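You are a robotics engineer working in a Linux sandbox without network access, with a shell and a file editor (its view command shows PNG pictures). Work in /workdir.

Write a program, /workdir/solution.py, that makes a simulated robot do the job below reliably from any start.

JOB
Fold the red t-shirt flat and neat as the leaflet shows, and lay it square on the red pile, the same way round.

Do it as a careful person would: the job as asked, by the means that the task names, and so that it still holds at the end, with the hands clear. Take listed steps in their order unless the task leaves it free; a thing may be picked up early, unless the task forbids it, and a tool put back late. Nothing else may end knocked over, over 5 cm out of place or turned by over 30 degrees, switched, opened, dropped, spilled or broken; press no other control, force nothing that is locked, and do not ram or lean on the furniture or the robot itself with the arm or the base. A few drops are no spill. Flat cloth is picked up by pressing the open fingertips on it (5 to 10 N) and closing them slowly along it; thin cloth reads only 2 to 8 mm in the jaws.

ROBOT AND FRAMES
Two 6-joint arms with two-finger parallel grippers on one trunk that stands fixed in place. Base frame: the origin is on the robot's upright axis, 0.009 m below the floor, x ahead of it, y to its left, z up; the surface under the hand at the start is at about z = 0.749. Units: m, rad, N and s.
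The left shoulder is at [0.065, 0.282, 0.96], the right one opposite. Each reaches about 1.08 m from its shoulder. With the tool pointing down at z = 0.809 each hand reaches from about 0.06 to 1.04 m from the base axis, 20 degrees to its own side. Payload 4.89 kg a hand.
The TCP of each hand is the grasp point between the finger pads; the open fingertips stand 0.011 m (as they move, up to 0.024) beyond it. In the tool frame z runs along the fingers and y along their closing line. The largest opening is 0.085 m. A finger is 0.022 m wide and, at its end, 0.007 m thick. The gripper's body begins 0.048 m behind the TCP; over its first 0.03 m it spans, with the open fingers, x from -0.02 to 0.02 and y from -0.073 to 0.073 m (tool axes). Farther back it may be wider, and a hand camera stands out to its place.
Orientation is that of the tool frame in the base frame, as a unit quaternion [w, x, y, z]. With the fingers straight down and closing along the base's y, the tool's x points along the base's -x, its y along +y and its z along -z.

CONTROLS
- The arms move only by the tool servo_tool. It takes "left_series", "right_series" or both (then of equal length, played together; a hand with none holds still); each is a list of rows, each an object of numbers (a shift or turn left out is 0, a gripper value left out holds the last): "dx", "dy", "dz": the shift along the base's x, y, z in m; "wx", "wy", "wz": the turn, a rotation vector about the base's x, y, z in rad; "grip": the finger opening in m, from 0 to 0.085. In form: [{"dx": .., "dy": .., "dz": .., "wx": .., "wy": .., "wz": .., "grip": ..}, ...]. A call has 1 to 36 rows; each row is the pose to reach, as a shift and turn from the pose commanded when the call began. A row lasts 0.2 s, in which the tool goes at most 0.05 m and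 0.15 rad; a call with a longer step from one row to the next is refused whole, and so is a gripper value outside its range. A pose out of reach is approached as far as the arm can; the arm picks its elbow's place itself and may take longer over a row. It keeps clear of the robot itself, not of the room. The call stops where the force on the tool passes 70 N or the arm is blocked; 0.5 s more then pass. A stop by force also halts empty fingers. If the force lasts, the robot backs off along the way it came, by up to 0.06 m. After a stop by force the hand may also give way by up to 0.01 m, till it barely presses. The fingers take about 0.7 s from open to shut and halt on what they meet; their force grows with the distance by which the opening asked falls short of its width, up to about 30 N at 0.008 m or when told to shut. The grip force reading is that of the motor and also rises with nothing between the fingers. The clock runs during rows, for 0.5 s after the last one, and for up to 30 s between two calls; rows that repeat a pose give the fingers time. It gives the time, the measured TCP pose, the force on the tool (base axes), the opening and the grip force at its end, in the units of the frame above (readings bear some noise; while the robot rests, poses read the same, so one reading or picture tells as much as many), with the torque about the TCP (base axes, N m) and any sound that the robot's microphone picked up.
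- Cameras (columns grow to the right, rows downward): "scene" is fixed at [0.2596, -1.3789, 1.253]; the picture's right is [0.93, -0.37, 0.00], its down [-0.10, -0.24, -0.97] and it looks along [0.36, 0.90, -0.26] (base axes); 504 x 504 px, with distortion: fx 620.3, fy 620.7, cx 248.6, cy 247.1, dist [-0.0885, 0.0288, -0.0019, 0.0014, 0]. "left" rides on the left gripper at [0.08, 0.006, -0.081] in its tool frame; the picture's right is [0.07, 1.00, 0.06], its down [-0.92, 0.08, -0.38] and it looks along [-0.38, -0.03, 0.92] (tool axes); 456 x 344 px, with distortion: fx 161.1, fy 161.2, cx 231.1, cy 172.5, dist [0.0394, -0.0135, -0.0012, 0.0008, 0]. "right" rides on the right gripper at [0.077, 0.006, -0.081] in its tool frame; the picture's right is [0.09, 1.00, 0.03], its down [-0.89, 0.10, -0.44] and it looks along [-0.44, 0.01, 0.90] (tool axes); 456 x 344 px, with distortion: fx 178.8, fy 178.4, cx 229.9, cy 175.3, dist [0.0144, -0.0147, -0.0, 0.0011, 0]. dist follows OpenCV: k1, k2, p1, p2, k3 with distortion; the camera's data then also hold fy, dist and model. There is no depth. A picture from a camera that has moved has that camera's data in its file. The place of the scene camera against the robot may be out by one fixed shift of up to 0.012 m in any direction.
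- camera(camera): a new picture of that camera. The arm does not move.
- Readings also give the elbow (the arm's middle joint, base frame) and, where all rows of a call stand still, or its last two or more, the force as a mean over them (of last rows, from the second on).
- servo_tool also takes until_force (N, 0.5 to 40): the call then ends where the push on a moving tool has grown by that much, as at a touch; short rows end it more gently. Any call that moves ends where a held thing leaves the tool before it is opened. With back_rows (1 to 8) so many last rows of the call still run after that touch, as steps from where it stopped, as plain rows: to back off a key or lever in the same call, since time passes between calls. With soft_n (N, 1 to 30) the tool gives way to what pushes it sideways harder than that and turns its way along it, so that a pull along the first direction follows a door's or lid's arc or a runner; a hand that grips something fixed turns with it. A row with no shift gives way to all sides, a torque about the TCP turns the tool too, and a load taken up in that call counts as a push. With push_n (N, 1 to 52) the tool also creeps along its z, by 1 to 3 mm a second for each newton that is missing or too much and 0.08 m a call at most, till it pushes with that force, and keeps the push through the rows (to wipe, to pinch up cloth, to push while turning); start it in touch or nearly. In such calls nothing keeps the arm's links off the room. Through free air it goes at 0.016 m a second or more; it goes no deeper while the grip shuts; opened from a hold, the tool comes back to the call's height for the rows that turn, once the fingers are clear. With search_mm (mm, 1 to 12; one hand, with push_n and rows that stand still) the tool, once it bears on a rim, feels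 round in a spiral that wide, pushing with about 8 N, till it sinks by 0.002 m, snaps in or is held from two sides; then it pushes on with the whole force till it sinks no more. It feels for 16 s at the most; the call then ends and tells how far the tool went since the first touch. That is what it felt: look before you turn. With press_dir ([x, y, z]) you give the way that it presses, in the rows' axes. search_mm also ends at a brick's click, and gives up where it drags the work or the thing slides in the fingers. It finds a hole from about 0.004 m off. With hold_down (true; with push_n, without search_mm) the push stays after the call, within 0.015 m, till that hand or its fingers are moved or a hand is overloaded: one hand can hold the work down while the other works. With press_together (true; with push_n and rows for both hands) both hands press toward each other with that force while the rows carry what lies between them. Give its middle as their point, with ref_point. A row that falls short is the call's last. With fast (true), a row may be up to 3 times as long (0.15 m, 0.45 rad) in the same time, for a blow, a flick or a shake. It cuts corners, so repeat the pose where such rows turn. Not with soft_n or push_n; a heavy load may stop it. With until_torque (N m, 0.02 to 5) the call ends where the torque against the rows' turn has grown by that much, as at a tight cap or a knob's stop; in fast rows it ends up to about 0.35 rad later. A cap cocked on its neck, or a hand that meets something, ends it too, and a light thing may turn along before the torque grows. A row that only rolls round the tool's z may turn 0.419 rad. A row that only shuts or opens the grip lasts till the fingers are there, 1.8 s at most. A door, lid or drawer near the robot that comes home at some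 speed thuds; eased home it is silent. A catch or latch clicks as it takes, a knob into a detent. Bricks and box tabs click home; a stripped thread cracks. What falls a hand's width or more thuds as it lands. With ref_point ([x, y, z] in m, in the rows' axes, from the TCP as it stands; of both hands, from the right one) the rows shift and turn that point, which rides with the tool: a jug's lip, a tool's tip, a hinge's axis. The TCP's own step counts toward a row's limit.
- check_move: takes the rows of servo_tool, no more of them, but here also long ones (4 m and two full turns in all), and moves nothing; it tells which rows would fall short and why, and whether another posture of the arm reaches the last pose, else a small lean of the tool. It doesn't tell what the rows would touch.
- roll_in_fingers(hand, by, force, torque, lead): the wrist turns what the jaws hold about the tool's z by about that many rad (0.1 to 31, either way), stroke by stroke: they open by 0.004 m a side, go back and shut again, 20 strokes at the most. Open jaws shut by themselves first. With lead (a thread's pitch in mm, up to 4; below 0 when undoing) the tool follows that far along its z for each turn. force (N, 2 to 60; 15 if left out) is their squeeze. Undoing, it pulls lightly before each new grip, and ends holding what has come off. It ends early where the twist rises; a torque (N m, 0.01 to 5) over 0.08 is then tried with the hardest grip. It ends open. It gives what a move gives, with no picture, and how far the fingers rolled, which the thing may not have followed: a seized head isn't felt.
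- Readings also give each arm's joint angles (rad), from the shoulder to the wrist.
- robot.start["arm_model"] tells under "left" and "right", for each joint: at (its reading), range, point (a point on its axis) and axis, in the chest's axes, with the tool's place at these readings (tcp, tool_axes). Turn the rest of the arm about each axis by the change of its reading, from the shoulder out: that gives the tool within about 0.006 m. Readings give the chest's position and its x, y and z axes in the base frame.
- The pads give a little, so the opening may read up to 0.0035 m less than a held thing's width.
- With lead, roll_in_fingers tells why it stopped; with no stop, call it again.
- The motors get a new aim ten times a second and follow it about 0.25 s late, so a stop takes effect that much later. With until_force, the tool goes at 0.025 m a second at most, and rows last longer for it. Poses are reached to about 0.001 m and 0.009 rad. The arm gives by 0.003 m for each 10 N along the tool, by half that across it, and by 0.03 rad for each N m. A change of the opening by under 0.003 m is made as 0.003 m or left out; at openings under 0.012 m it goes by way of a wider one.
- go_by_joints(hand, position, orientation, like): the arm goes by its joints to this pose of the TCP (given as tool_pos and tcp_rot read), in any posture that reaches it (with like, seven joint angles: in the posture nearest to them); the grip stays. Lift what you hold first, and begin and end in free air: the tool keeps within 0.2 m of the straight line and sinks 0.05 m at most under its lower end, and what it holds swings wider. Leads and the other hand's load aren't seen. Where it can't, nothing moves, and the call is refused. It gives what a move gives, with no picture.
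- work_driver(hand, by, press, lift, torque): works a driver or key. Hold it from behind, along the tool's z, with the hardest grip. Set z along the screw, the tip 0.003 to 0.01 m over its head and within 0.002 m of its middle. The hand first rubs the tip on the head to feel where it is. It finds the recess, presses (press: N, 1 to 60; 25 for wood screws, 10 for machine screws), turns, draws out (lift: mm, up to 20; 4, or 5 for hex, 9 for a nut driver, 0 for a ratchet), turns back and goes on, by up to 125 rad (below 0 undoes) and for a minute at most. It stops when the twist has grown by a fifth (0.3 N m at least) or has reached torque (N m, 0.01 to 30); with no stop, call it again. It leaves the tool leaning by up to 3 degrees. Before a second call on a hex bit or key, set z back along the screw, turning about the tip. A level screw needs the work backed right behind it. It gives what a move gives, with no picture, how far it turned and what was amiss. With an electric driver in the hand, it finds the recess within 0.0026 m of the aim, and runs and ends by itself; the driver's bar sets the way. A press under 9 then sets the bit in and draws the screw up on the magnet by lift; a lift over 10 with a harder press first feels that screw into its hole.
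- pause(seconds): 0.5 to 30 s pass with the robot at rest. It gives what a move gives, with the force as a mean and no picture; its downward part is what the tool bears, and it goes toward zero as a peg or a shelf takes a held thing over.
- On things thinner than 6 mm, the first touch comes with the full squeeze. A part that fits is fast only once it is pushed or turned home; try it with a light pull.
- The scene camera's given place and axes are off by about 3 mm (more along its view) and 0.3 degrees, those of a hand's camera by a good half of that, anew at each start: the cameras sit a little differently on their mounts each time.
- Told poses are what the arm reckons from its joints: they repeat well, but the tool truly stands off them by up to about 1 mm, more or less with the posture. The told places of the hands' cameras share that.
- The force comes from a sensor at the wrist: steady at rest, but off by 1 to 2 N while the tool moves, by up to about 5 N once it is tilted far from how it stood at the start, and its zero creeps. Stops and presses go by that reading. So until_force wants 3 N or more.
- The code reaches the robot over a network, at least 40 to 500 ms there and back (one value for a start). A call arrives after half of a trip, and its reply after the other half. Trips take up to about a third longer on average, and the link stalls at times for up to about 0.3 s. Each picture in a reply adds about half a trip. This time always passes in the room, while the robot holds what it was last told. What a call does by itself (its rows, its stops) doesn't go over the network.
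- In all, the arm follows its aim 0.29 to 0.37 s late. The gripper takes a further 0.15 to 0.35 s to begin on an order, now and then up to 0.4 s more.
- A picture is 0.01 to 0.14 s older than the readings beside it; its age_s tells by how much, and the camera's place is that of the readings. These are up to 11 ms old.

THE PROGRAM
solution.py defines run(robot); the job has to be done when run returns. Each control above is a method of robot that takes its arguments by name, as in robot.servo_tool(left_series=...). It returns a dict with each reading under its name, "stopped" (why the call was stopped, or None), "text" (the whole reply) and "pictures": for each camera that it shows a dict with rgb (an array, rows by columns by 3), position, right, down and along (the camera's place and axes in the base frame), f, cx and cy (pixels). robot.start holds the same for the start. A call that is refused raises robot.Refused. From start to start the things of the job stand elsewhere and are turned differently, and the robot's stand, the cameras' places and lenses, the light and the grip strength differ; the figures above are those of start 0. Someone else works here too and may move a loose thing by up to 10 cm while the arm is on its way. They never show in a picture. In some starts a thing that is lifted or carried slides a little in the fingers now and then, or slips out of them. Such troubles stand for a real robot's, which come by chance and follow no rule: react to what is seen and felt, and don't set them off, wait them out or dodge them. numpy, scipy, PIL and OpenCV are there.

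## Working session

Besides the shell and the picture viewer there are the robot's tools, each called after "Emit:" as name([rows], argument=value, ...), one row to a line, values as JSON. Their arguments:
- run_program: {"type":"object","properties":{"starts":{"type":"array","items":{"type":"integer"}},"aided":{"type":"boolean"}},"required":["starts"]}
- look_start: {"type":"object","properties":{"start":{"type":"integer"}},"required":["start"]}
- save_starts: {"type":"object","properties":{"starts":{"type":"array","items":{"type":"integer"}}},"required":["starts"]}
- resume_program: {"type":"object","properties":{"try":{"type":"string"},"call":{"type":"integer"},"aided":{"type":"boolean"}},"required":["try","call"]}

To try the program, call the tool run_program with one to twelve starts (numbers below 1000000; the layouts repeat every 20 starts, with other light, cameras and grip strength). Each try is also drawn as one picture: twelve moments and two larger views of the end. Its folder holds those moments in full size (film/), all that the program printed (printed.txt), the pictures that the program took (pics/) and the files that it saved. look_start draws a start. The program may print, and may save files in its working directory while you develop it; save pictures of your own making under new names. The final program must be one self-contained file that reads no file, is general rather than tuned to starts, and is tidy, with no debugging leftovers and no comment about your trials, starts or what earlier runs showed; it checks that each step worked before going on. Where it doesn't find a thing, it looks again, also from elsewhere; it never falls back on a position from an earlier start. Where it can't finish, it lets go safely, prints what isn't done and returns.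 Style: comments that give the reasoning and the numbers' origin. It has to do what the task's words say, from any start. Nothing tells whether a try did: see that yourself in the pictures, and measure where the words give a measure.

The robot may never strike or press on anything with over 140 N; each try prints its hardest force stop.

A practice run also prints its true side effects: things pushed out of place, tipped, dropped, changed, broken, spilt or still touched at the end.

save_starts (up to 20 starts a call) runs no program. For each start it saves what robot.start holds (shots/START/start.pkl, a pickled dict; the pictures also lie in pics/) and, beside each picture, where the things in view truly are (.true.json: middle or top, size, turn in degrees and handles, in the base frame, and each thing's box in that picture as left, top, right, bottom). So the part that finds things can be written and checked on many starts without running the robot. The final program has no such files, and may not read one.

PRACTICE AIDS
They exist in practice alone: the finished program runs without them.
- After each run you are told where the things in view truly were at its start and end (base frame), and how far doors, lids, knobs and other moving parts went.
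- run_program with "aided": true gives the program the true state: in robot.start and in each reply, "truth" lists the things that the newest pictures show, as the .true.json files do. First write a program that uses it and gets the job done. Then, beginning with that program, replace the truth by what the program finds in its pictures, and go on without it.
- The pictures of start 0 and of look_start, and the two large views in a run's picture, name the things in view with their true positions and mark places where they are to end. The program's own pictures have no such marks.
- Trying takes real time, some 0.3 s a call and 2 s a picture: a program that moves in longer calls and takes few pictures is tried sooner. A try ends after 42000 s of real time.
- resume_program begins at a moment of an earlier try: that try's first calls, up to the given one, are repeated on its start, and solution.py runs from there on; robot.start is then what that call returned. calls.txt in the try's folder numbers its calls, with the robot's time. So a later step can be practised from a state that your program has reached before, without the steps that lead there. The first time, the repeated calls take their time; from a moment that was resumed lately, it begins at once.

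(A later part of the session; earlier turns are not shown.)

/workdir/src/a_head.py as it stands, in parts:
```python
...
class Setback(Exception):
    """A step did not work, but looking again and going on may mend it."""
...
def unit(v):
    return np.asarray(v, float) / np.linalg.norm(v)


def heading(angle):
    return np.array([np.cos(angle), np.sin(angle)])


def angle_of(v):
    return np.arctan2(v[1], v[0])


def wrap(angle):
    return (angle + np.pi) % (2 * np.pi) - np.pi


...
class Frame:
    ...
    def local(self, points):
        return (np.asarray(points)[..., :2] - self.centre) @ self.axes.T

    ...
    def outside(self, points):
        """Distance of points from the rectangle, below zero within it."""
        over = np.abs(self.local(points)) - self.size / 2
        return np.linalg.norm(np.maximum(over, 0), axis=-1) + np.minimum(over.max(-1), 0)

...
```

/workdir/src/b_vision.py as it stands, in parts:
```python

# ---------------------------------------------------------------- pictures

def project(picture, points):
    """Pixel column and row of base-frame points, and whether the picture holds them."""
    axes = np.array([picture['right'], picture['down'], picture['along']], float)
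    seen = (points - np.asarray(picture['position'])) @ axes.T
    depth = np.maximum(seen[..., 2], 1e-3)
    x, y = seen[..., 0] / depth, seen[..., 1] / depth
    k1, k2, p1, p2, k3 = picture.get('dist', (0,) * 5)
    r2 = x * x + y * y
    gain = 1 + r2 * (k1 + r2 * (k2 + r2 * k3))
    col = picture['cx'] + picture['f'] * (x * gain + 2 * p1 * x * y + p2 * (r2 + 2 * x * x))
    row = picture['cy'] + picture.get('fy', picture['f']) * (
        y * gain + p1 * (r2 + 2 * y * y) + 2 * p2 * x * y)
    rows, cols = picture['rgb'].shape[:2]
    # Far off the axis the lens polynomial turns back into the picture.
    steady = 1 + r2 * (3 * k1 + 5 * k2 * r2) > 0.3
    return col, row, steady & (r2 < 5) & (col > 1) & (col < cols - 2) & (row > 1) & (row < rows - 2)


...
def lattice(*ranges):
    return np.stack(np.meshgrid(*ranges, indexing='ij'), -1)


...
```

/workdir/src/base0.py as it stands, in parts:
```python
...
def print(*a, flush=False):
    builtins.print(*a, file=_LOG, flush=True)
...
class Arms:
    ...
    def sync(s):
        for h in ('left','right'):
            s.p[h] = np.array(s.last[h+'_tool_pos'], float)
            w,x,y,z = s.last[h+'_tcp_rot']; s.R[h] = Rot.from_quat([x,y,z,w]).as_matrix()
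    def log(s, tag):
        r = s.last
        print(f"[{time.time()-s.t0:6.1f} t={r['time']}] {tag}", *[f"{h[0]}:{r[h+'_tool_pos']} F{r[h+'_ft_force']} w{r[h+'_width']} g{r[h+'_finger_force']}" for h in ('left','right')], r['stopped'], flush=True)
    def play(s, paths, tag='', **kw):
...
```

```bash
cd /workdir; cat > src/c_arms.py <<'E'

# ---------------------------------------------------------------- the arms' shape and reach
#
# A pose is six numbers: the place of the shut fingertips, the yaw of the line along which
# the fingers close (0: along y), and the level direction in which the fingers lean, as long
# as their angle from the vertical. Blending such numbers never winds the wrist the long way.

# Lengths between the joint axes, from robot.start['arm_model'].
UPPER_ARM, FOREARM, WRIST_INSET, WRIST_LINK, WRIST_TO_TCP = 0.425, 0.392, 0.134, 0.100, 0.242
TCP_TO_TIP = 0.024
REACH = UPPER_ARM + FOREARM - 0.008     # short of the straight elbow, where the arm crawls
ROLL_RANGE = 2.9                        # the last joint ends at 3.05 rad
BALLS = np.array([0.06, 0.06, 0.07, 0.07, 0.05, 0.05, 0.05,      # upper arm, elbow, forearm
                  0.06, 0.06, 0.06, 0.05, 0.045,                 # wrist and gripper body
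                  0.03, 0.026, 0.026, 0.02])                     # camera, knuckles, fingers
UP = np.array([0, 0, 1.0])


def rotation_of(poses):
    flat = poses.reshape(-1, 6)
    lean = Rotation.from_rotvec(np.c_[flat[:, 5], -flat[:, 4], np.zeros(len(flat))])
    turned = (lean * Rotation.from_rotvec(flat[:, 3:4] * UP)).as_matrix()
    return (turned * [-1, 1, -1]).reshape(poses.shape[:-1] + (3, 3))


def pose_from(tcp, rotation, near_yaw):
    fingers = rotation[:, 2]
    slope = np.hypot(*fingers[:2])
    pose = np.r_[tcp + TCP_TO_TIP * fingers, 0, fingers[:2] * np.arctan2(slope, -fingers[2]) / max(slope, 1e-9)]
    rest = rotation_of(pose).T @ rotation
    pose[3] = near_yaw + wrap(-angle_of(rest[:, 0]) - near_yaw)
    return pose


def pose_at(xy, z, closing, lean=(0, 0)):
    """The pose with the fingertips at a place, closing along a level direction."""
    return np.r_[xy, z, angle_of(closing) - np.pi / 2, lean]


def raised(pose, by):
    return pose + np.r_[0, 0, by, 0, 0, 0]


def tip_rise(opening):
    """How far open fingertips stand back from shut ones: 13 mm wide open, on 57 mm links."""
    return 0.057 - np.sqrt(0.057 ** 2 - (opening / 2 - 0.0063) ** 2)


class Arm:
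    """Where an arm's links are in a pose, elbow up."""

    def __init__(self, hand, start):
        self.side = SIDE[hand]
        self.base = np.add(start['arm_model'][hand]['point'][0], start['chest position'])
        self.home = np.r_[self.base + [0.42, 0.03 * self.side, 0.17], 0, 0, 0]

    def shape(self, poses):
        """Middles of balls that cover the arm, its overreach, and its joints' spare travel."""
        rotation = rotation_of(poses)
        tool_x, tool_y, tool_z = np.moveaxis(rotation, -1, 0)
        tip = poses[..., :3]
        wrist = tip - (WRIST_TO_TCP + TCP_TO_TIP) * tool_z
        out = wrist - self.base
        radius = np.maximum(np.hypot(out[..., 0], out[..., 1]), 0.14)
        bearing = np.arctan2(out[..., 1], out[..., 0]) + self.side * np.arcsin(WRIST_INSET / radius)
        ahead = np.stack([np.cos(bearing), np.sin(bearing), 0 * bearing], -1)
        across = np.cross(UP, ahead)
        link = np.cross(tool_z, across)
        off_singular = np.linalg.norm(link, axis=-1)
        link /= np.maximum(off_singular, 1e-6)[..., None]
        knee = wrist - WRIST_LINK * link
        run, rise = ((knee - self.base) * ahead).sum(-1), knee[..., 2] - self.base[2]
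        span = np.hypot(run, rise)
        lift = np.arctan2(rise, run) + np.arccos(np.clip(
            (UPPER_ARM ** 2 + span ** 2 - FOREARM ** 2) / (2 * UPPER_ARM * span), -1, 1))
        upper = UPPER_ARM * (np.cos(lift)[..., None] * ahead + np.sin(lift)[..., None] * UP)
        inset = -self.side * WRIST_INSET * across
        elbow, end = self.base + upper, knee - inset
        balls = [self.base + inset + f * upper for f in (0.4, 0.7, 1)]
        balls += [elbow + f * (end - elbow) for f in (0, 0.25, 0.5, 0.75, 1)]
        balls += [knee, wrist, tip - 0.19 * tool_z, tip - 0.12 * tool_z, tip - 0.11 * tool_z + 0.085 * tool_x,
                  tip - 0.075 * tool_z + 0.04 * tool_y, tip - 0.075 * tool_z - 0.04 * tool_y, tip - 0.02 * tool_z]
        roll = np.arctan2((np.cross(link, tool_x) * tool_z).sum(-1), -(link * tool_x).sum(-1))
        wound = poses[..., 3] - bearing
        roll = wound + wrap(roll - wound)
        spare = np.minimum.reduce([span - 0.25, radius - 0.25, 0.3 * (off_singular - 0.45),
                                   0.3 * (ROLL_RANGE - np.abs(roll))])
        return np.stack(balls, -2), span - REACH, spare

    def drawn_in(self, poses):
        """The poses, each brought toward the shoulder by as much as it is out of reach."""
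        poses = np.array(poses, float)
        for _ in range(4):
            out = poses[..., :2] - self.base[:2]
            over = np.maximum(self.shape(poses)[1], 0)
            poses[..., :2] -= out * (over / np.linalg.norm(out, axis=-1))[..., None]
        return poses


def gap_between(balls, other):
    apart = np.linalg.norm(balls[..., :, None, :] - other[..., None, :, :], axis=-1)
    return (apart - BALLS - BALLS[:, None]).min((-1, -2))


class Room:
    """What has been found out about the table and the things on it."""

    def __init__(self):
        self.z = ROUGH_TABLE_Z
        self.table = self.leaflet = self.pile = None
        self.pile_height = 0.065

    def gap(self, balls):
        """The least clearance of an arm from the things; fingers may touch table and pile."""
        height = balls[..., 2] - self.z
        gap = (height - BALLS)[..., :-1].min(-1) + 0.015
        if self.table:
            # Beyond the table's ends stand other furniture, up to 0.15 m higher.
            beyond = np.abs(self.table.local(balls)[..., 1]) - TABLE_SIZE[1] / 2
            gap = np.minimum(gap, (np.maximum(0.2 - beyond, height - 0.17) - BALLS).min(-1))
        if self.pile:
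            apart = np.maximum(self.pile.outside(balls), height - self.pile_height + 0.015)
            gap = np.minimum(gap, (apart - BALLS)[..., :-1].min(-1))
        if self.leaflet:
            behind_foot = self.leaflet.local(balls)[..., 0] + LEAFLET_SIZE[0] / 2
            off_face = (height * LEAFLET_LEAN - behind_foot * LEAFLET_HEIGHT) / np.hypot(LEAFLET_LEAN, LEAFLET_HEIGHT)
            apart = np.maximum.reduce([self.leaflet.outside(balls), height - LEAFLET_HEIGHT, off_face])
            gap = np.minimum(gap, (apart - BALLS).min(-1) - 0.015)
        return gap

    def free(self, points):
        """How far points on the table are from its rim, the pile and the leaflet."""
        return np.minimum.reduce([-self.table.outside(points), self.pile.outside(points),
                                  self.leaflet.outside(points) - 0.01])


# ---------------------------------------------------------------- choosing hands and leans

IMPOSSIBLE = 100.0
LEVEL_LEANS = np.radians([0, 8, -8, 16, -16, 24, -24, 32, -32])
FREE_LEANS = np.array([[0, 0]] + [np.radians(tilt) * heading(a) for tilt in (12, 25, 40, 58)
                                  for a in np.radians(np.arange(0, 360, 36))])


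def tightness(gap):
    """The cost of a clearance: nothing from 4 cm on, and prohibitive below zero."""
    return np.where(gap < 0, IMPOSSIBLE * (1 - gap), (np.maximum(0.04 - gap, 0) / 0.04) ** 2)


class Planner:
    """Fits wished-for tracks of poses to the arms.

    Fingers that press on the table must both touch it, so in a track's `pressed` stages a
    hand may lean only about its closing line; in the others any way. A hand may also be
    turned by half a turn, and by `turns` where the closing line is not critical.
    """

    def __init__(self, arms, room):
        self.arms, self.room = arms, room

    def choices(self, hand, tracks, pressed, turn):
        """For tracks (..., stage, 6): poses (..., stage, lean, 6), their balls and their costs."""
        arm = self.arms[hand]
        tracks = np.array(tracks, float)
        yaw = np.unwrap(tracks[..., 3], axis=-1) + turn
        out = tracks[..., :2] - arm.base[:2]
        wound = yaw - np.arctan2(out[..., 1], out[..., 0]) - 0.2 * arm.side
        middle = (wound.max(-1, keepdims=True) + wound.min(-1, keepdims=True)) / 2
        tracks[..., 3] = yaw + wrap(middle) - middle
        leans = np.broadcast_to(FREE_LEANS, tracks.shape[:-1] + FREE_LEANS.shape).copy()
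        level = np.resize(LEVEL_LEANS, len(FREE_LEANS))[:, None]
        weight = np.ones((tracks.shape[-2], 1))
        for stage in pressed:
            leans[..., stage, :, :] = level * np.moveaxis(heading(tracks[..., stage, 3]), 0, -1)[..., None, :]
            weight[stage] = 8
        poses = np.repeat(tracks[..., None, :], len(FREE_LEANS), -2)
        poses[..., 4:] += leans
        balls, over, spare = arm.shape(poses)
        gap = np.minimum.reduce([self.room.gap(balls), spare, -4 * over])
        return poses, balls, tightness(gap) + weight * (leans ** 2).sum(-1)

    def rough_cost(self, tracks, pressed=(0,), hands=HANDS):
        """The cost of many sets of tracks (set, track, stage, 6), the arms taken one by one."""
        cost = {hand: np.min([self.choices(hand, tracks, pressed, turn)[2].min(-1).sum(-1)
                              for turn in (0, np.pi)], 0) for hand in hands}
        return np.min([sum(cost[hand][:, k] for k, hand in enumerate(order))
                       for order in itertools.permutations(hands, np.shape(tracks)[1])], 0)

    def plan(self, tracks, pressed=(0,), turns=(0,), orders=None, held=False):
        """The cheapest way to follow one or two tracks: its cost, and poses for each hand.

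        `orders` lists which hands may take the tracks. With `held`, the yaws stay as given.
        """
        best = (np.inf, None)
        for order in orders or itertools.permutations(HANDS, len(tracks)):
            ways = []
            for hand, track in zip(order, tracks):
                found = [(3 * turn ** 2, *self.choices(hand, track, pressed, turn + half))
                         for turn in turns for half in ((0,) if held else (0, np.pi))]
                ways.append([(way[0] + way[3].min(-1).sum(), *way) for way in found])
            for pair in sorted(itertools.product(*ways), key=lambda pair: sum(way[0] for way in pair))[:12]:
                if sum(way[0] for way in pair) >= best[0] or best[1] and max(way[0] for way in pair) > IMPOSSIBLE:
                    break
                cost, poses = self.together([way[2:] for way in pair])
                cost += sum(way[1] for way in pair)
                if cost < best[0]:
                    best = (cost, dict(zip(order, poses)))
        return best

    @staticmethod
    def together(ways):
        """Stage by stage, the leans that keep the arms apart and change least."""
        total, chosen = 0, []
        extra = [np.zeros(2) for _ in ways]
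        for stage in range(len(ways[0][0])):
            leans = [poses[stage, :, 4:] - poses[stage, 0, 4:] for poses, _, _ in ways]
            costs = [way[2][stage] + 0.5 * ((lean - before) ** 2).sum(-1)
                     for way, lean, before in zip(ways, leans, extra)]
            picks = [cost.argmin() for cost in costs]
            least = sum(cost.min() for cost in costs)
            if len(ways) == 2:
                first, second = (way[1][stage].astype(np.float32) for way in ways)
                if least < IMPOSSIBLE and gap_between(first[picks[0]], second[picks[1]]) < 0.04:
                    both = costs[0][:, None] + costs[1] + tightness(gap_between(first[:, None], second))
                    picks, least = np.unravel_index(both.argmin(), both.shape), both.min()
            total += least
            extra = [lean[k] for lean, k in zip(leans, picks)]
            chosen.append([way[0][stage, k] for way, k in zip(ways, picks)])
        return total, np.swapaxes(chosen, 0, 1)


# ---------------------------------------------------------------- moving and looking

ROW_SHIFT, ROW_TURN, CALL_ROWS = 0.044, 0.14, 36      # just inside servo_tool's limits
WIDE_OPEN = 0.085
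PRESS_N = 7                                           # the task asks for 5 to 10 N on cloth


class Hands:
    """The robot's controls in terms of poses."""

    def __init__(self, robot, room):
        self.robot, self.room = robot, room
        self.arms = {hand: Arm(hand, robot.start) for hand in HANDS}
        self.pose = {hand: np.zeros(6) for hand in HANDS}
        self.note(robot.start)

    def note(self, reply):
        self.reply = reply
        for hand in HANDS:
            rotation = Rotation.from_quat(np.roll(reply[hand + '_tcp_rot'], -1)).as_matrix()
            self.pose[hand] = pose_from(np.array(reply[hand + '_tool_pos']), rotation, self.pose[hand][3])

    def width(self, hand):
        return self.reply[hand + '_width']

    def force(self, hand):
        return np.array(self.reply[hand + '_ft_force'])

    def blend(self, tracks, pace=ROW_SHIFT):
        """Poses row by row from where the hands are through the stages of their tracks."""
        stops = np.array([np.vstack([self.pose[hand], track]) for hand, track in tracks.items()])
        paces = np.broadcast_to(pace, stops.shape[1] - 1)
        rows = []
        for k, step in enumerate(paces):
            leg = stops[:, k + 1] - stops[:, k]
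            turn = np.hypot(leg[:, 3], np.linalg.norm(leg[:, 4:], axis=1)).max() * 1.15
            count = int(np.ceil(max(np.linalg.norm(leg[:, :3], axis=1).max() / step,
                                    turn / (ROW_TURN * max(1, step / ROW_SHIFT)), 1)))
            rows += [stops[:, k] + leg * (n + 1) / count for n in range(count)]
        return dict(zip(tracks, np.swapaxes(rows, 0, 1)))

    def play(self, rows, grip=None, **options):
        """Run rows of poses; `grip` is one opening or one for each row. True if a touch ended it."""
        count = len(next(iter(rows.values())))
        for first in range(0, count, CALL_ROWS):
            part = slice(first, first + CALL_ROWS)
            series = {}
            for hand, poses in rows.items():
                poses = np.vstack([self.pose[hand], poses[part]])
                rotation = rotation_of(poses)
                tcp = poses[:, :3] - TCP_TO_TIP * rotation[:, :, 2]
                steps = np.c_[tcp[1:] - tcp[0], Rotation.from_matrix(rotation[1:] @ rotation[0].T).as_rotvec()]
                if grip is not None:
                    steps = np.c_[steps, np.broadcast_to(grip, count)[part]]
                series[hand + '_series'] = [dict(zip(('dx', 'dy', 'dz', 'wx', 'wy', 'wz', 'grip'), step))
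                                            for step in steps.tolist()]
            try:
                self.note(self.robot.servo_tool(**series, **options))
            except self.robot.Refused as refusal:
                raise Setback(f'a move was refused: {refusal}')
            stopped = self.reply['stopped']
            if stopped and 'as much as was asked' in stopped:
                return True
            if stopped:
                raise Setback(stopped)
            short = max(np.linalg.norm(self.pose[hand][:3] - poses[part][-1][:3]) for hand, poses in rows.items())
            if short > 0.015 and 'push_n' not in options:
                raise Setback(f'a hand fell short by {short:.3f} m')
        return False

    def follow(self, tracks, pace=ROW_SHIFT, grip=None, **options):
        if np.max(pace) > ROW_SHIFT:
            options['fast'] = True
        return self.play(self.blend(tracks, pace), grip, **options)

    def clearance(self, rows):
        """The least gap along rows of poses, for the arms against each other and the things."""
        shapes = [self.arms[hand].shape(np.atleast_2d(rows.get(hand, self.pose[hand]))) for hand in HANDS]
        return min(gap_between(shapes[0][0], shapes[1][0]).min(),
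                   *(min(self.room.gap(balls).min(), spare.min() + 0.02) for balls, _, spare in shapes))

    def go(self, goals, grip=None, then=None):
        """Bring empty hands to poses through free air. A hand with no goal makes way, also for
        the tracks `then` that are to follow."""
        goals = dict(goals)
        for hand in HANDS:
            if hand not in goals:
                other, = goals
                ahead = self.blend({other: np.vstack([goals[other], *(then or {}).values()])})[other]
                crowded = gap_between(self.arms[other].shape(ahead)[0], self.arms[hand].shape(self.pose[hand])[0])
                goals[hand] = self.arms[hand].home if crowded.min() < 0.08 else self.pose[hand]
        best = (-np.inf, None)
        for height, *styles in itertools.product((0.13, 0.34), *[('direct', 'early', 'late', 'by home')] * 2):
            tracks = {}
            for hand, style in zip(HANDS, styles):
                leave, arrive = (raised(pose, max(0, self.room.z + height - pose[2]))
                                 for pose in (self.pose[hand], goals[hand]))
                middle = {'direct': (leave + arrive) / 2, 'early': arrive, 'late': leave,
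                          'by home': self.arms[hand].home}[style]
                tracks[hand] = [leave, middle, arrive, goals[hand]]
            rows = {hand: self.arms[hand].drawn_in(poses) for hand, poses in self.blend(tracks, 0.04).items()}
            worth = min(self.clearance(rows), 0.03) - 2e-4 * len(rows['left'])
            if worth > best[0]:
                best = (worth, rows)
        if self.clearance(best[1]) < min(self.clearance({}), 0) - 0.015:
            raise Setback('no clear way for the hands')
        self.play(best[1], grip)

    def picture(self, hand):
        """A picture from a hand's camera, with a mask of what the robot itself hides in it."""
        picture = dict(self.robot.camera(camera=hand)['pictures'][hand])
        rows, cols = picture['rgb'].shape[:2]
        pixels = np.stack(np.meshgrid(np.arange(1.5, cols, 4), np.arange(1.5, rows, 4)), -1)
        lens = np.array([[picture['f'], 0, picture['cx']], [0, picture.get('fy', picture['f']), picture['cy']], [0, 0, 1]])
        flat = cv2.undistortPoints(pixels.reshape(-1, 1, 2), lens, np.array(picture.get('dist', (0,) * 5), float))[:, 0]
        rays = np.c_[flat, np.ones(len(flat))] @ np.array([picture['right'], picture['down'], picture['along']])
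        rays /= np.linalg.norm(rays, axis=1, keepdims=True)
        # Its own fingers hide all beyond the line from the lens over the fingertips' edge.
        rotation = rotation_of(self.pose[hand])
        to_edge = (self.pose[hand][:3] - picture['position']) @ rotation + [0.015, 0, 0.002]
        in_tool = rays @ rotation
        hidden = in_tool[:, 0] * to_edge[2] < in_tool[:, 2] * to_edge[0]
        for other in HANDS:
            balls = self.arms[other].shape(self.pose[other])[0] - picture['position']
            for ball, radius in list(zip(balls, BALLS + 0.025))[:8 if other == hand else None]:
                hidden |= rays @ ball > np.sqrt(max(ball @ ball - radius ** 2, 0))
        picture['hidden'] = cv2.resize(hidden.reshape(pixels.shape[:2]).astype(np.uint8), (cols, rows),
                                       interpolation=cv2.INTER_NEAREST)
        return picture

    def viewpoint(self, hand, target, height, over=None):
        """A pose from which a hand's camera sees the target from as nearly above `over` as the
        arm allows, and its cost. The clear part of the picture lies around the fingers' direction."""
        arm = self.arms[hand]
        over = target if over is None else over
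        out = unit(over - arm.base[:2])
        back, turn, tilt, higher = lattice(np.arange(-0.06, 0.7, 0.03), np.radians([0, 25, -25, 50, -50]),
                                           np.radians([0, 7]), [0, 0.08, 0.16]).reshape(-1, 4).T
        lens = np.c_[over - back[:, None] * out, self.room.z + height + higher]
        yaw = angle_of(out) + turn
        aim = target - lens[:, :2]
        slope = np.maximum(np.linalg.norm(aim, axis=1), 1e-6)
        lean = aim * (np.arctan2(slope, height + higher) / slope)[:, None] + (heading(yaw) * (tilt - 0.06)).T
        poses = np.c_[lens, yaw, lean]
        poses[:, :3] += rotation_of(poses) @ [-0.078, 0, 0.105]
        balls, too_far, spare = arm.shape(poses)
        cost = (0.1 * tightness(np.minimum.reduce([self.room.gap(balls), spare, -4 * too_far]))
                + np.abs(back) + 0.02 * np.abs(turn) + 0.3 * tilt + 0.6 * higher)
        return cost.min(), poses[cost.argmin()]

    def look(self, target, height, over=None, hands=HANDS):
        """A picture of a place on the table, taken by the hand that has the better view."""
        views = {hand: self.viewpoint(hand, target, height, over) for hand in hands}
        hand = min(views, key=lambda hand: views[hand][0] + 0.05 * np.linalg.norm(views[hand][1][:3] - self.arms[hand].home[:3]))
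        goals = {other: self.arms[other].home for other in HANDS}
        goals[hand] = views[hand][1]
        self.go(goals)
        return self.picture(hand)

E
cat > src/dev.py <<'E'

# ---------------- development only
import os, time, pickle, builtins
_LOG = open('log.txt', 'w')
def log(*a):
    with np.printoptions(precision=3, suppress=True, linewidth=200):
        builtins.print(*a, file=_LOG, flush=True)
try: START = int(os.getcwd().split('start')[-1].split('_')[0])
except ValueError: START = 0
class Spy:
    def __init__(s, robot):
        s.r = robot; s.start = robot.start; s.Refused = robot.Refused; s.n = 0; s.t0 = time.time(); s.truth = None; s.all = []; s.t = 0
    def camera(s, camera):
        r = s.r.camera(camera=camera); s.n += 1
        s.all = r.get('truth', [])
        for t in s.all:
            if t['name'] == 'red t-shirt' and t != s.truth:
                new = s.truth is None or t['own_corners'] != s.truth['own_corners']
                s.truth = t
                if new: log(f'#{s.n}   truth', t['own_corners'], t['neck'], t['top_z'], t['lies_open'])
        return r
    def servo_tool(s, **k):
        import sys
        f = sys._getframe(1); names = []
        while f and len(names) < 2:
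            if f.f_code.co_name not in ('play', 'follow'): names.append(f.f_code.co_name)
            f = f.f_back
        r = s.r.servo_tool(**k); s.n += 1
        if names[0] != 'go' or r['stopped']:
            log(f"#{s.n} [{time.time()-s.t0:.0f} t={r['time']} +{r['time']-s.t:.1f}] {names[0]}", *[f"{h[0]}:{np.round(r[h+'_tool_pos'],3).tolist()} F{r[h+'_ft_force']} w{r[h+'_width']} g{r[h+'_finger_force']}".replace(', ', ' ') for h in HANDS if h+'_series' in k], (r['stopped'] or '')[11:75])
        s.t = r['time']
        return r
    def __getattr__(s, name):
        s.n += 1
        return getattr(s.r, name)
_pic = Hands.picture
def _picture(self, hand):
    p = _pic(self, hand)
    os.makedirs('pk', exist_ok=True); pickle.dump(p, open(f'pk/{self.robot.n:03d}_{hand}.pkl', 'wb'))
    return p
Hands.picture = _picture
E
```

```text
(no output)
```

```bash
cd /workdir && ls -la . src runs && cat src/a_head.py src/b_vision.py
```

```text
.:
total 48
drwxr-xr-x  8 agent agent 4096 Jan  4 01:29 .
drwxr-xr-x 22 root  root  4096 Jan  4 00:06 ..
drwxr-xr-x  2 agent agent 4096 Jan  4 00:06 pics
drwxr-xr-x 23 agent agent 4096 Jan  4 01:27 runs
-rw-r--r--  1 agent agent  520 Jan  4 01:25 sheet.py
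drwxr-xr-x 92 agent agent 4096 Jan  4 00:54 shots
-rw-r--r--  1 agent agent 3866 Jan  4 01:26 solution.py
drwxr-xr-x  2 agent agent 4096 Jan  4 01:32 src
drwxr-xr-x  3 agent agent 4096 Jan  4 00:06 start0
-rw-r--r--  1 agent agent 1552 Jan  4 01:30 t_survey.py
-rw-r--r--  1 agent agent 1309 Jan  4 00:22 tools.py
drwxr-xr-x  2 agent agent 4096 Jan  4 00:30 v

runs:
total 92
drwxr-xr-x 23 agent agent 4096 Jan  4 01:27 .
drwxr-xr-x  8 agent agent 4096 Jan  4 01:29 ..
drwxr-xr-x  4 agent agent 4096 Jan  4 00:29 002_start0
drwxr-xr-x  4 agent agent 4096 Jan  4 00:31 003_start1
drwxr-xr-x  4 agent agent 4096 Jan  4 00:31 003_start10
drwxr-xr-x  4 agent agent 4096 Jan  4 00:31 003_start12
drwxr-xr-x  4 agent agent 4096 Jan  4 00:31 003_start13
drwxr-xr-x  4 agent agent 4096 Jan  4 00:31 003_start16
drwxr-xr-x  4 agent agent 4096 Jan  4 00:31 003_start18
drwxr-xr-x  4 agent agent 4096 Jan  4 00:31 003_start19
drwxr-xr-x  4 agent agent 4096 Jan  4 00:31 003_start2
drwxr-xr-x  4 agent agent 4096 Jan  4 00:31 003_start4
drwxr-xr-x  4 agent agent 4096 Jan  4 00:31 003_start6
drwxr-xr-x  4 agent agent 4096 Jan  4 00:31 003_start7
drwxr-xr-x  4 agent agent 4096 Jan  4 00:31 003_start8
drwxr-xr-x  4 agent agent 4096 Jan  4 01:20 008_start102
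drwxr-xr-x  4 agent agent 4096 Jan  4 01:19 008_start2
drwxr-xr-x  4 agent agent 4096 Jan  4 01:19 008_start222
drwxr-xr-x  4 agent agent 4096 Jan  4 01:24 008_start42
drwxr-xr-x  4 agent agent 4096 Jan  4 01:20 008_start62
drwxr-xr-x  4 agent agent 4096 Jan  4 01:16 008_start82
drwxr-xr-x  4 agent agent 4096 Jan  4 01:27 009_start62
drwxr-xr-x  4 agent agent 4096 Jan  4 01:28 010_start82

src:
total 76
drwxr-xr-x 2 agent agent  4096 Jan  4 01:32 .
drwxr-xr-x 8 agent agent  4096 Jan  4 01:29 ..
-rw-r--r-- 1 agent agent  2059 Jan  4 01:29 a_head.py
-rw-r--r-- 1 agent agent 10708 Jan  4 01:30 b_vision.py
-rw-r--r-- 1 agent agent  3394 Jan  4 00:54 base0.py
-rw-r--r-- 1 agent agent 20831 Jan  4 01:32 c_arms.py
-rw-r--r-- 1 agent agent  1881 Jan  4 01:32 dev.py
-rw-r--r-- 1 agent agent   549 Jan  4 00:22 e1.py
-rw-r--r-- 1 agent agent   553 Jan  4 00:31 e2.py
-rw-r--r-- 1 agent agent  5364 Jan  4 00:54 e3.py
-rw-r--r-- 1 agent agent   472 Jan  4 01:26 e4.py
"""Fold the red t-shirt as the leaflet shows and lay it on the pile."""
import itertools

import cv2
import numpy as np
from scipy import ndimage, optimize
from scipy.spatial import cKDTree
from scipy.spatial.transform import Rotation

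HANDS = ('left', 'right')
SIDE = {'left': 1, 'right': -1}

# Sizes of the things, in m, as the cameras measure them.
TABLE_SIZE = (0.70, 1.20)
LEAFLET_SIZE = (0.193, 0.42)
LEAFLET_HEIGHT = 0.265
LEAFLET_LEAN = 0.135           # how far its top edge stands behind its foot
ROUGH_TABLE_Z = 0.745          # the task's figure; good to 15 mm, so it is then felt


class Setback(Exception):
    """A step did not work, but looking again and going on may mend it."""


class GiveUp(Exception):
    """The job cannot be finished."""


# ---------------------------------------------------------------- plane geometry

def unit(v):
    return np.asarray(v, float) / np.linalg.norm(v)


def heading(angle):
    return np.array([np.cos(angle), np.sin(angle)])


def angle_of(v):
    return np.arctan2(v[1], v[0])


def wrap(angle):
    return (angle + np.pi) % (2 * np.pi) - np.pi


def left_of(v):
    return np.array([-v[1], v[0]])


class Frame:
    """A place and a heading on the table; with a size, the rectangle around it."""

    def __init__(self, centre, angle, size=(0, 0)):
        self.centre = np.array(centre, float)
        self.angle = float(angle)
        self.size = np.array(size, float)
        self.axes = np.array([heading(angle), left_of(heading(angle))])

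    def local(self, points):
        return (np.asarray(points)[..., :2] - self.centre) @ self.axes.T

    def world(self, points):
        return np.asarray(points) @ self.axes + self.centre

    def outside(self, points):
        """Distance of points from the rectangle, below zero within it."""
        over = np.abs(self.local(points)) - self.size / 2
        return np.linalg.norm(np.maximum(over, 0), axis=-1) + np.minimum(over.max(-1), 0)

    def corners(self):
        return self.world(self.size / 2 * [[1, 1], [-1, 1], [-1, -1], [1, -1]])


# ---------------------------------------------------------------- pictures

def project(picture, points):
    """Pixel column and row of base-frame points, and whether the picture holds them."""
    axes = np.array([picture['right'], picture['down'], picture['along']], float)
    seen = (points - np.asarray(picture['position'])) @ axes.T
    depth = np.maximum(seen[..., 2], 1e-3)
    x, y = seen[..., 0] / depth, seen[..., 1] / depth
    k1, k2, p1, p2, k3 = picture.get('dist', (0,) * 5)
    r2 = x * x + y * y
    gain = 1 + r2 * (k1 + r2 * (k2 + r2 * k3))
    col = picture['cx'] + picture['f'] * (x * gain + 2 * p1 * x * y + p2 * (r2 + 2 * x * x))
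    row = picture['cy'] + picture.get('fy', picture['f']) * (
        y * gain + p1 * (r2 + 2 * y * y) + 2 * p2 * x * y)
    rows, cols = picture['rgb'].shape[:2]
    # Far off the axis the lens polynomial turns back into the picture.
    steady = 1 + r2 * (3 * k1 + 5 * k2 * r2) > 0.3
    return col, row, steady & (r2 < 5) & (col > 1) & (col < cols - 2) & (row > 1) & (row < rows - 2)


class Grid:
    """A square of cells on the table, on which pictures are redrawn as seen from above."""

    def __init__(self, centre, half, cell):
        self.origin = np.asarray(centre, float) - half
        self.cell = cell
        steps = np.arange(int(2 * half / cell))
        self.xy = self.place(np.stack(np.meshgrid(steps, steps), -1))

    def place(self, pixels):
        return self.origin + np.asarray(pixels) * self.cell

    def read(self, image, points):
        pixels = np.rint((points - self.origin) / self.cell).astype(int).clip(0, len(image) - 1)
        return image[pixels[..., 1], pixels[..., 0]]

    def draw(self, picture, z):
        """The picture's colours on the plane at height z, and which cells it truly shows."""
        points = np.dstack([self.xy, np.full(self.xy.shape[:2], z)])
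        col, row, shown = project(picture, points)
        col, row = (np.where(shown, m, 0).astype(np.float32) for m in (col, row))
        if 'hidden' in picture:
            shown &= cv2.remap(picture['hidden'], col, row, cv2.INTER_NEAREST) == 0
        return cv2.remap(picture['rgb'].astype(np.float32), col, row, cv2.INTER_LINEAR), shown

    def outline(self, mask):
        """The rim of a blob, anticlockwise, in steps of 2 mm."""
        rims, _ = cv2.findContours(mask.astype(np.uint8), cv2.RETR_EXTERNAL, cv2.CHAIN_APPROX_NONE)
        rim = max(rims, key=cv2.contourArea)
        if cv2.contourArea(rim, oriented=True) < 0:
            rim = rim[::-1]
        return resample(ndimage.gaussian_filter1d(self.place(rim[:, 0]), 1.2, axis=0, mode='wrap'))


RIM_STEP = 0.002


def resample(polygon):
    closed = np.vstack([polygon, polygon[:1]])
    run = np.r_[0, np.cumsum(np.linalg.norm(np.diff(closed, axis=0), axis=1))]
    at = np.arange(0, run[-1] - RIM_STEP / 2, RIM_STEP)
    return np.stack([np.interp(at, run, closed[:, k]) for k in (0, 1)], 1)


def balanced(colours, where):
    """Colours divided by the table's own grey, which takes out each camera's cast."""
    sample = colours[where] + 1
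    ratio = sample[:, 0] / sample[:, 1]
    return (colours + 1) / np.median(sample[ratio <= 1.15 * np.percentile(ratio, 15)], axis=0)


def redness(colours):
    """About 0 on anything grey, in light or shade, and 0.35 to 0.6 on the shirts."""
    return (colours[..., 0] - colours[..., 1]) / (colours[..., 0] + colours[..., 1])


def yellow(colours):
    """Where the pizza print is: bright in green, unlike the cloth, yet weak in blue."""
    red, green, blue = np.moveaxis(colours, -1, 0)
    return (green > 1.35 * blue) & (green > 0.62 * red) & (red > green)


def cloth(colours):
    """Where a shirt is. A pixel that is half shirt and half table has a redness near 0.2."""
    return (redness(colours) > 0.2) | yellow(colours)


def cloth_from_above(grid, pictures, z, within):
    """Cells that are cloth in every picture that shows them, and how many do show them.

    What stands above the plane is drawn in a different place by each picture, so the
    common part is the footprint.
    """
    common = within.copy()
    count = np.zeros(within.shape, int)
    printed = np.zeros(within.shape)
    for picture in pictures:
        colours, shown = grid.draw(picture, z)
        if (shown & within).sum() > 500:
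            colours = balanced(colours, shown & within)
            common &= ndimage.binary_fill_holes(cloth(colours) & shown) | ~shown
            printed += yellow(colours) & shown
            count += shown
    return common & (count > 0), count, printed / np.maximum(count, 1)


def blobs(mask, least):
    labels, n = ndimage.label(mask)
    sizes = np.bincount(labels.ravel())
    return [labels == k for k in range(1, n + 1) if sizes[k] >= least]


def edge_tensor(grid, pictures, z):
    """Strength and direction of edges on the plane z, as a mean over the pictures.

    Edges that truly lie at this height coincide and add up. Each counts as 1 at most, so
    that a faint rim weighs as much as black print.
    """
    total, count = 0, 0
    for picture in pictures:
        colours, shown = grid.draw(picture, z)
        shown = ndimage.binary_erosion(shown, iterations=4)
        level = cv2.GaussianBlur(np.log(colours + 10), (0, 0), 1.0)
        gy, gx = np.gradient(level, axis=(0, 1))
        tensor = np.stack([(gx * gx).sum(-1), (gx * gy).sum(-1), (gy * gy).sum(-1)], -1)
        tensor /= (tensor[..., 0] + tensor[..., 2] + 0.03 ** 2)[..., None]
        total = total + tensor * shown[..., None]
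        count = count + shown
    return (total / np.maximum(count, 2)[..., None]).astype(np.float32)


def edges_across(tensor, angle):
    """How much more the edges run across this heading than along it."""
    return (tensor[..., 0] - tensor[..., 2]) * np.cos(2 * angle) + 2 * tensor[..., 1] * np.sin(2 * angle)


def lattice(*ranges):
    return np.stack(np.meshgrid(*ranges, indexing='ij'), -1)


def find_table(pictures, z, on_table):
    """The table's rectangle: of those around a point on it, the one with most edge under its rim.

    Its first axis is the short one and points away from the robot.
    """
    grid = Grid(on_table, 1.1, 0.005)
    tensor = edge_tensor(grid, pictures, z)
    steps = np.arange(-220, 221) * grid.cell
    deep, wide = np.rint(np.array(TABLE_SIZE) / 2 / grid.cell).astype(int)
    cells = lattice(steps, steps)
    around_point = (np.abs(cells) < np.array(TABLE_SIZE) / 2 - 0.05).all(-1)

    def best_at(angle):
        frame = Frame(on_table, angle)
        across = edges_across(grid.read(tensor, frame.world(cells)), angle)
        long_rim = ndimage.uniform_filter1d(across, 2 * wide, axis=1) * wide
        short_rim = -ndimage.uniform_filter1d(across, 2 * deep, axis=0) * deep
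        score = (np.roll(long_rim, deep, 0) + np.roll(long_rim, -deep, 0)
                 + np.roll(short_rim, wide, 1) + np.roll(short_rim, -wide, 1)) * around_point
        k = np.unravel_index(score.argmax(), score.shape)
        return score[k], angle, frame.world(cells[k])

    rough = max(best_at(a)[:2] for a in np.radians(np.arange(-90, 90, 1.5)))[1]
    _, angle, centre = max((best_at(rough + a) for a in np.radians(np.arange(-1, 1.1, 0.25))),
                           key=lambda found: found[0])
    return Frame(centre, angle if heading(angle) @ centre > 0 else wrap(angle + np.pi), TABLE_SIZE)


def bare_table(grid, pictures, z, table):
    """Cells that most pictures show as smooth and of the table's grey."""
    within = table.outside(grid.xy) < -0.01
    votes = np.zeros(within.shape)
    for picture in pictures:
        colours, shown = grid.draw(picture, z)
        if (shown & within).mean() > 0.3 * within.mean():
            level = np.log(cv2.GaussianBlur(balanced(colours, shown & within), (0, 0), 0.8))
            spread = cv2.morphologyEx(level, cv2.MORPH_GRADIENT, np.ones((7, 7))).max(-1)
            plain = shown & (spread < 0.16) & (np.abs(level).max(-1) < 0.3)
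            plain = ndimage.binary_dilation(ndimage.binary_opening(plain, iterations=4), np.ones((7, 7)))
            votes += shown * (plain - 0.45)
    return votes >= 0


def find_leaflet(pictures, z, table):
    """The leaflet's footprint, its first axis pointing from its face to its back, or None.

    It stands where neither bare table nor cloth is seen; the four edges of its leaning face
    then fix it.
    """
    grid = Grid(table.centre, 0.75, 0.005)
    within = table.outside(grid.xy) < 0
    shirts = ndimage.binary_opening(cloth_from_above(grid, pictures, z, within)[0], iterations=8)
    covered = within & ~bare_table(grid, pictures, z, table) & ~ndimage.binary_dilation(shirts, iterations=5)
    levels = np.linspace(0, 1, 7)
    tensors = [edge_tensor(grid, pictures, z + f * LEAFLET_HEIGHT) for f in levels]
    depth, width = LEAFLET_SIZE
    along = np.linspace(-0.48, 0.48, 15) * width
    area = lattice(np.linspace(-0.45, 0.3, 5) * depth, along[::2]).reshape(-1, 2)
    centres = grid.xy[ndimage.uniform_filter(covered.astype(float), 25) > 0.7]
    best = (0, None)
    for angle in np.radians(np.arange(0, 360, 2.5)):
        turn = Frame((0, 0), angle)
        cover = grid.read(covered, centres[:, None] + turn.world(area)).mean(1)
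        likely, score = centres[cover > 0.75], 30 * cover[cover > 0.75]
        if not len(likely):
            continue
        for f, tensor in zip(levels, tensors):
            back = f * LEAFLET_LEAN - depth / 2
            if f in (0, 1):
                offsets, strength = [(back, a) for a in along], edges_across(tensor, angle)
            else:
                offsets, strength = [(back, -width / 2), (back, width / 2)], tensor[..., 0] + tensor[..., 2]
            score += grid.read(strength, likely[:, None] + turn.world(offsets)).sum(1)
        if score.max() > best[0]:
            best = (score.max(), Frame(likely[score.argmax()], angle, LEAFLET_SIZE))
    return best[1]


def find_shirts(pictures, z, table=None):
    """Rough middles of the two largest masses of cloth, the pile last: it shows the whole print.

    Until the table is known, two pictures must agree, which rules out red things in the room.
    """
    grid = Grid((0.75, 0), 0.9, 0.004)
    if table:
        within, agreeing = table.outside(grid.xy) < 0.02, 1
    else:
        within, agreeing = (grid.xy[..., 0] > 0.2) & (np.linalg.norm(grid.xy, axis=-1) < 1.35), 2
    common, count, printed = cloth_from_above(grid, pictures, z + 0.02, within)
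    found = blobs(ndimage.binary_opening(common & (count >= agreeing), iterations=4), 0.014 / grid.cell ** 2)
    found = sorted(sorted(found, key=np.sum)[-2:], key=lambda blob: printed[blob].mean())
    return [grid.xy[blob].mean(0) for blob in found]
```

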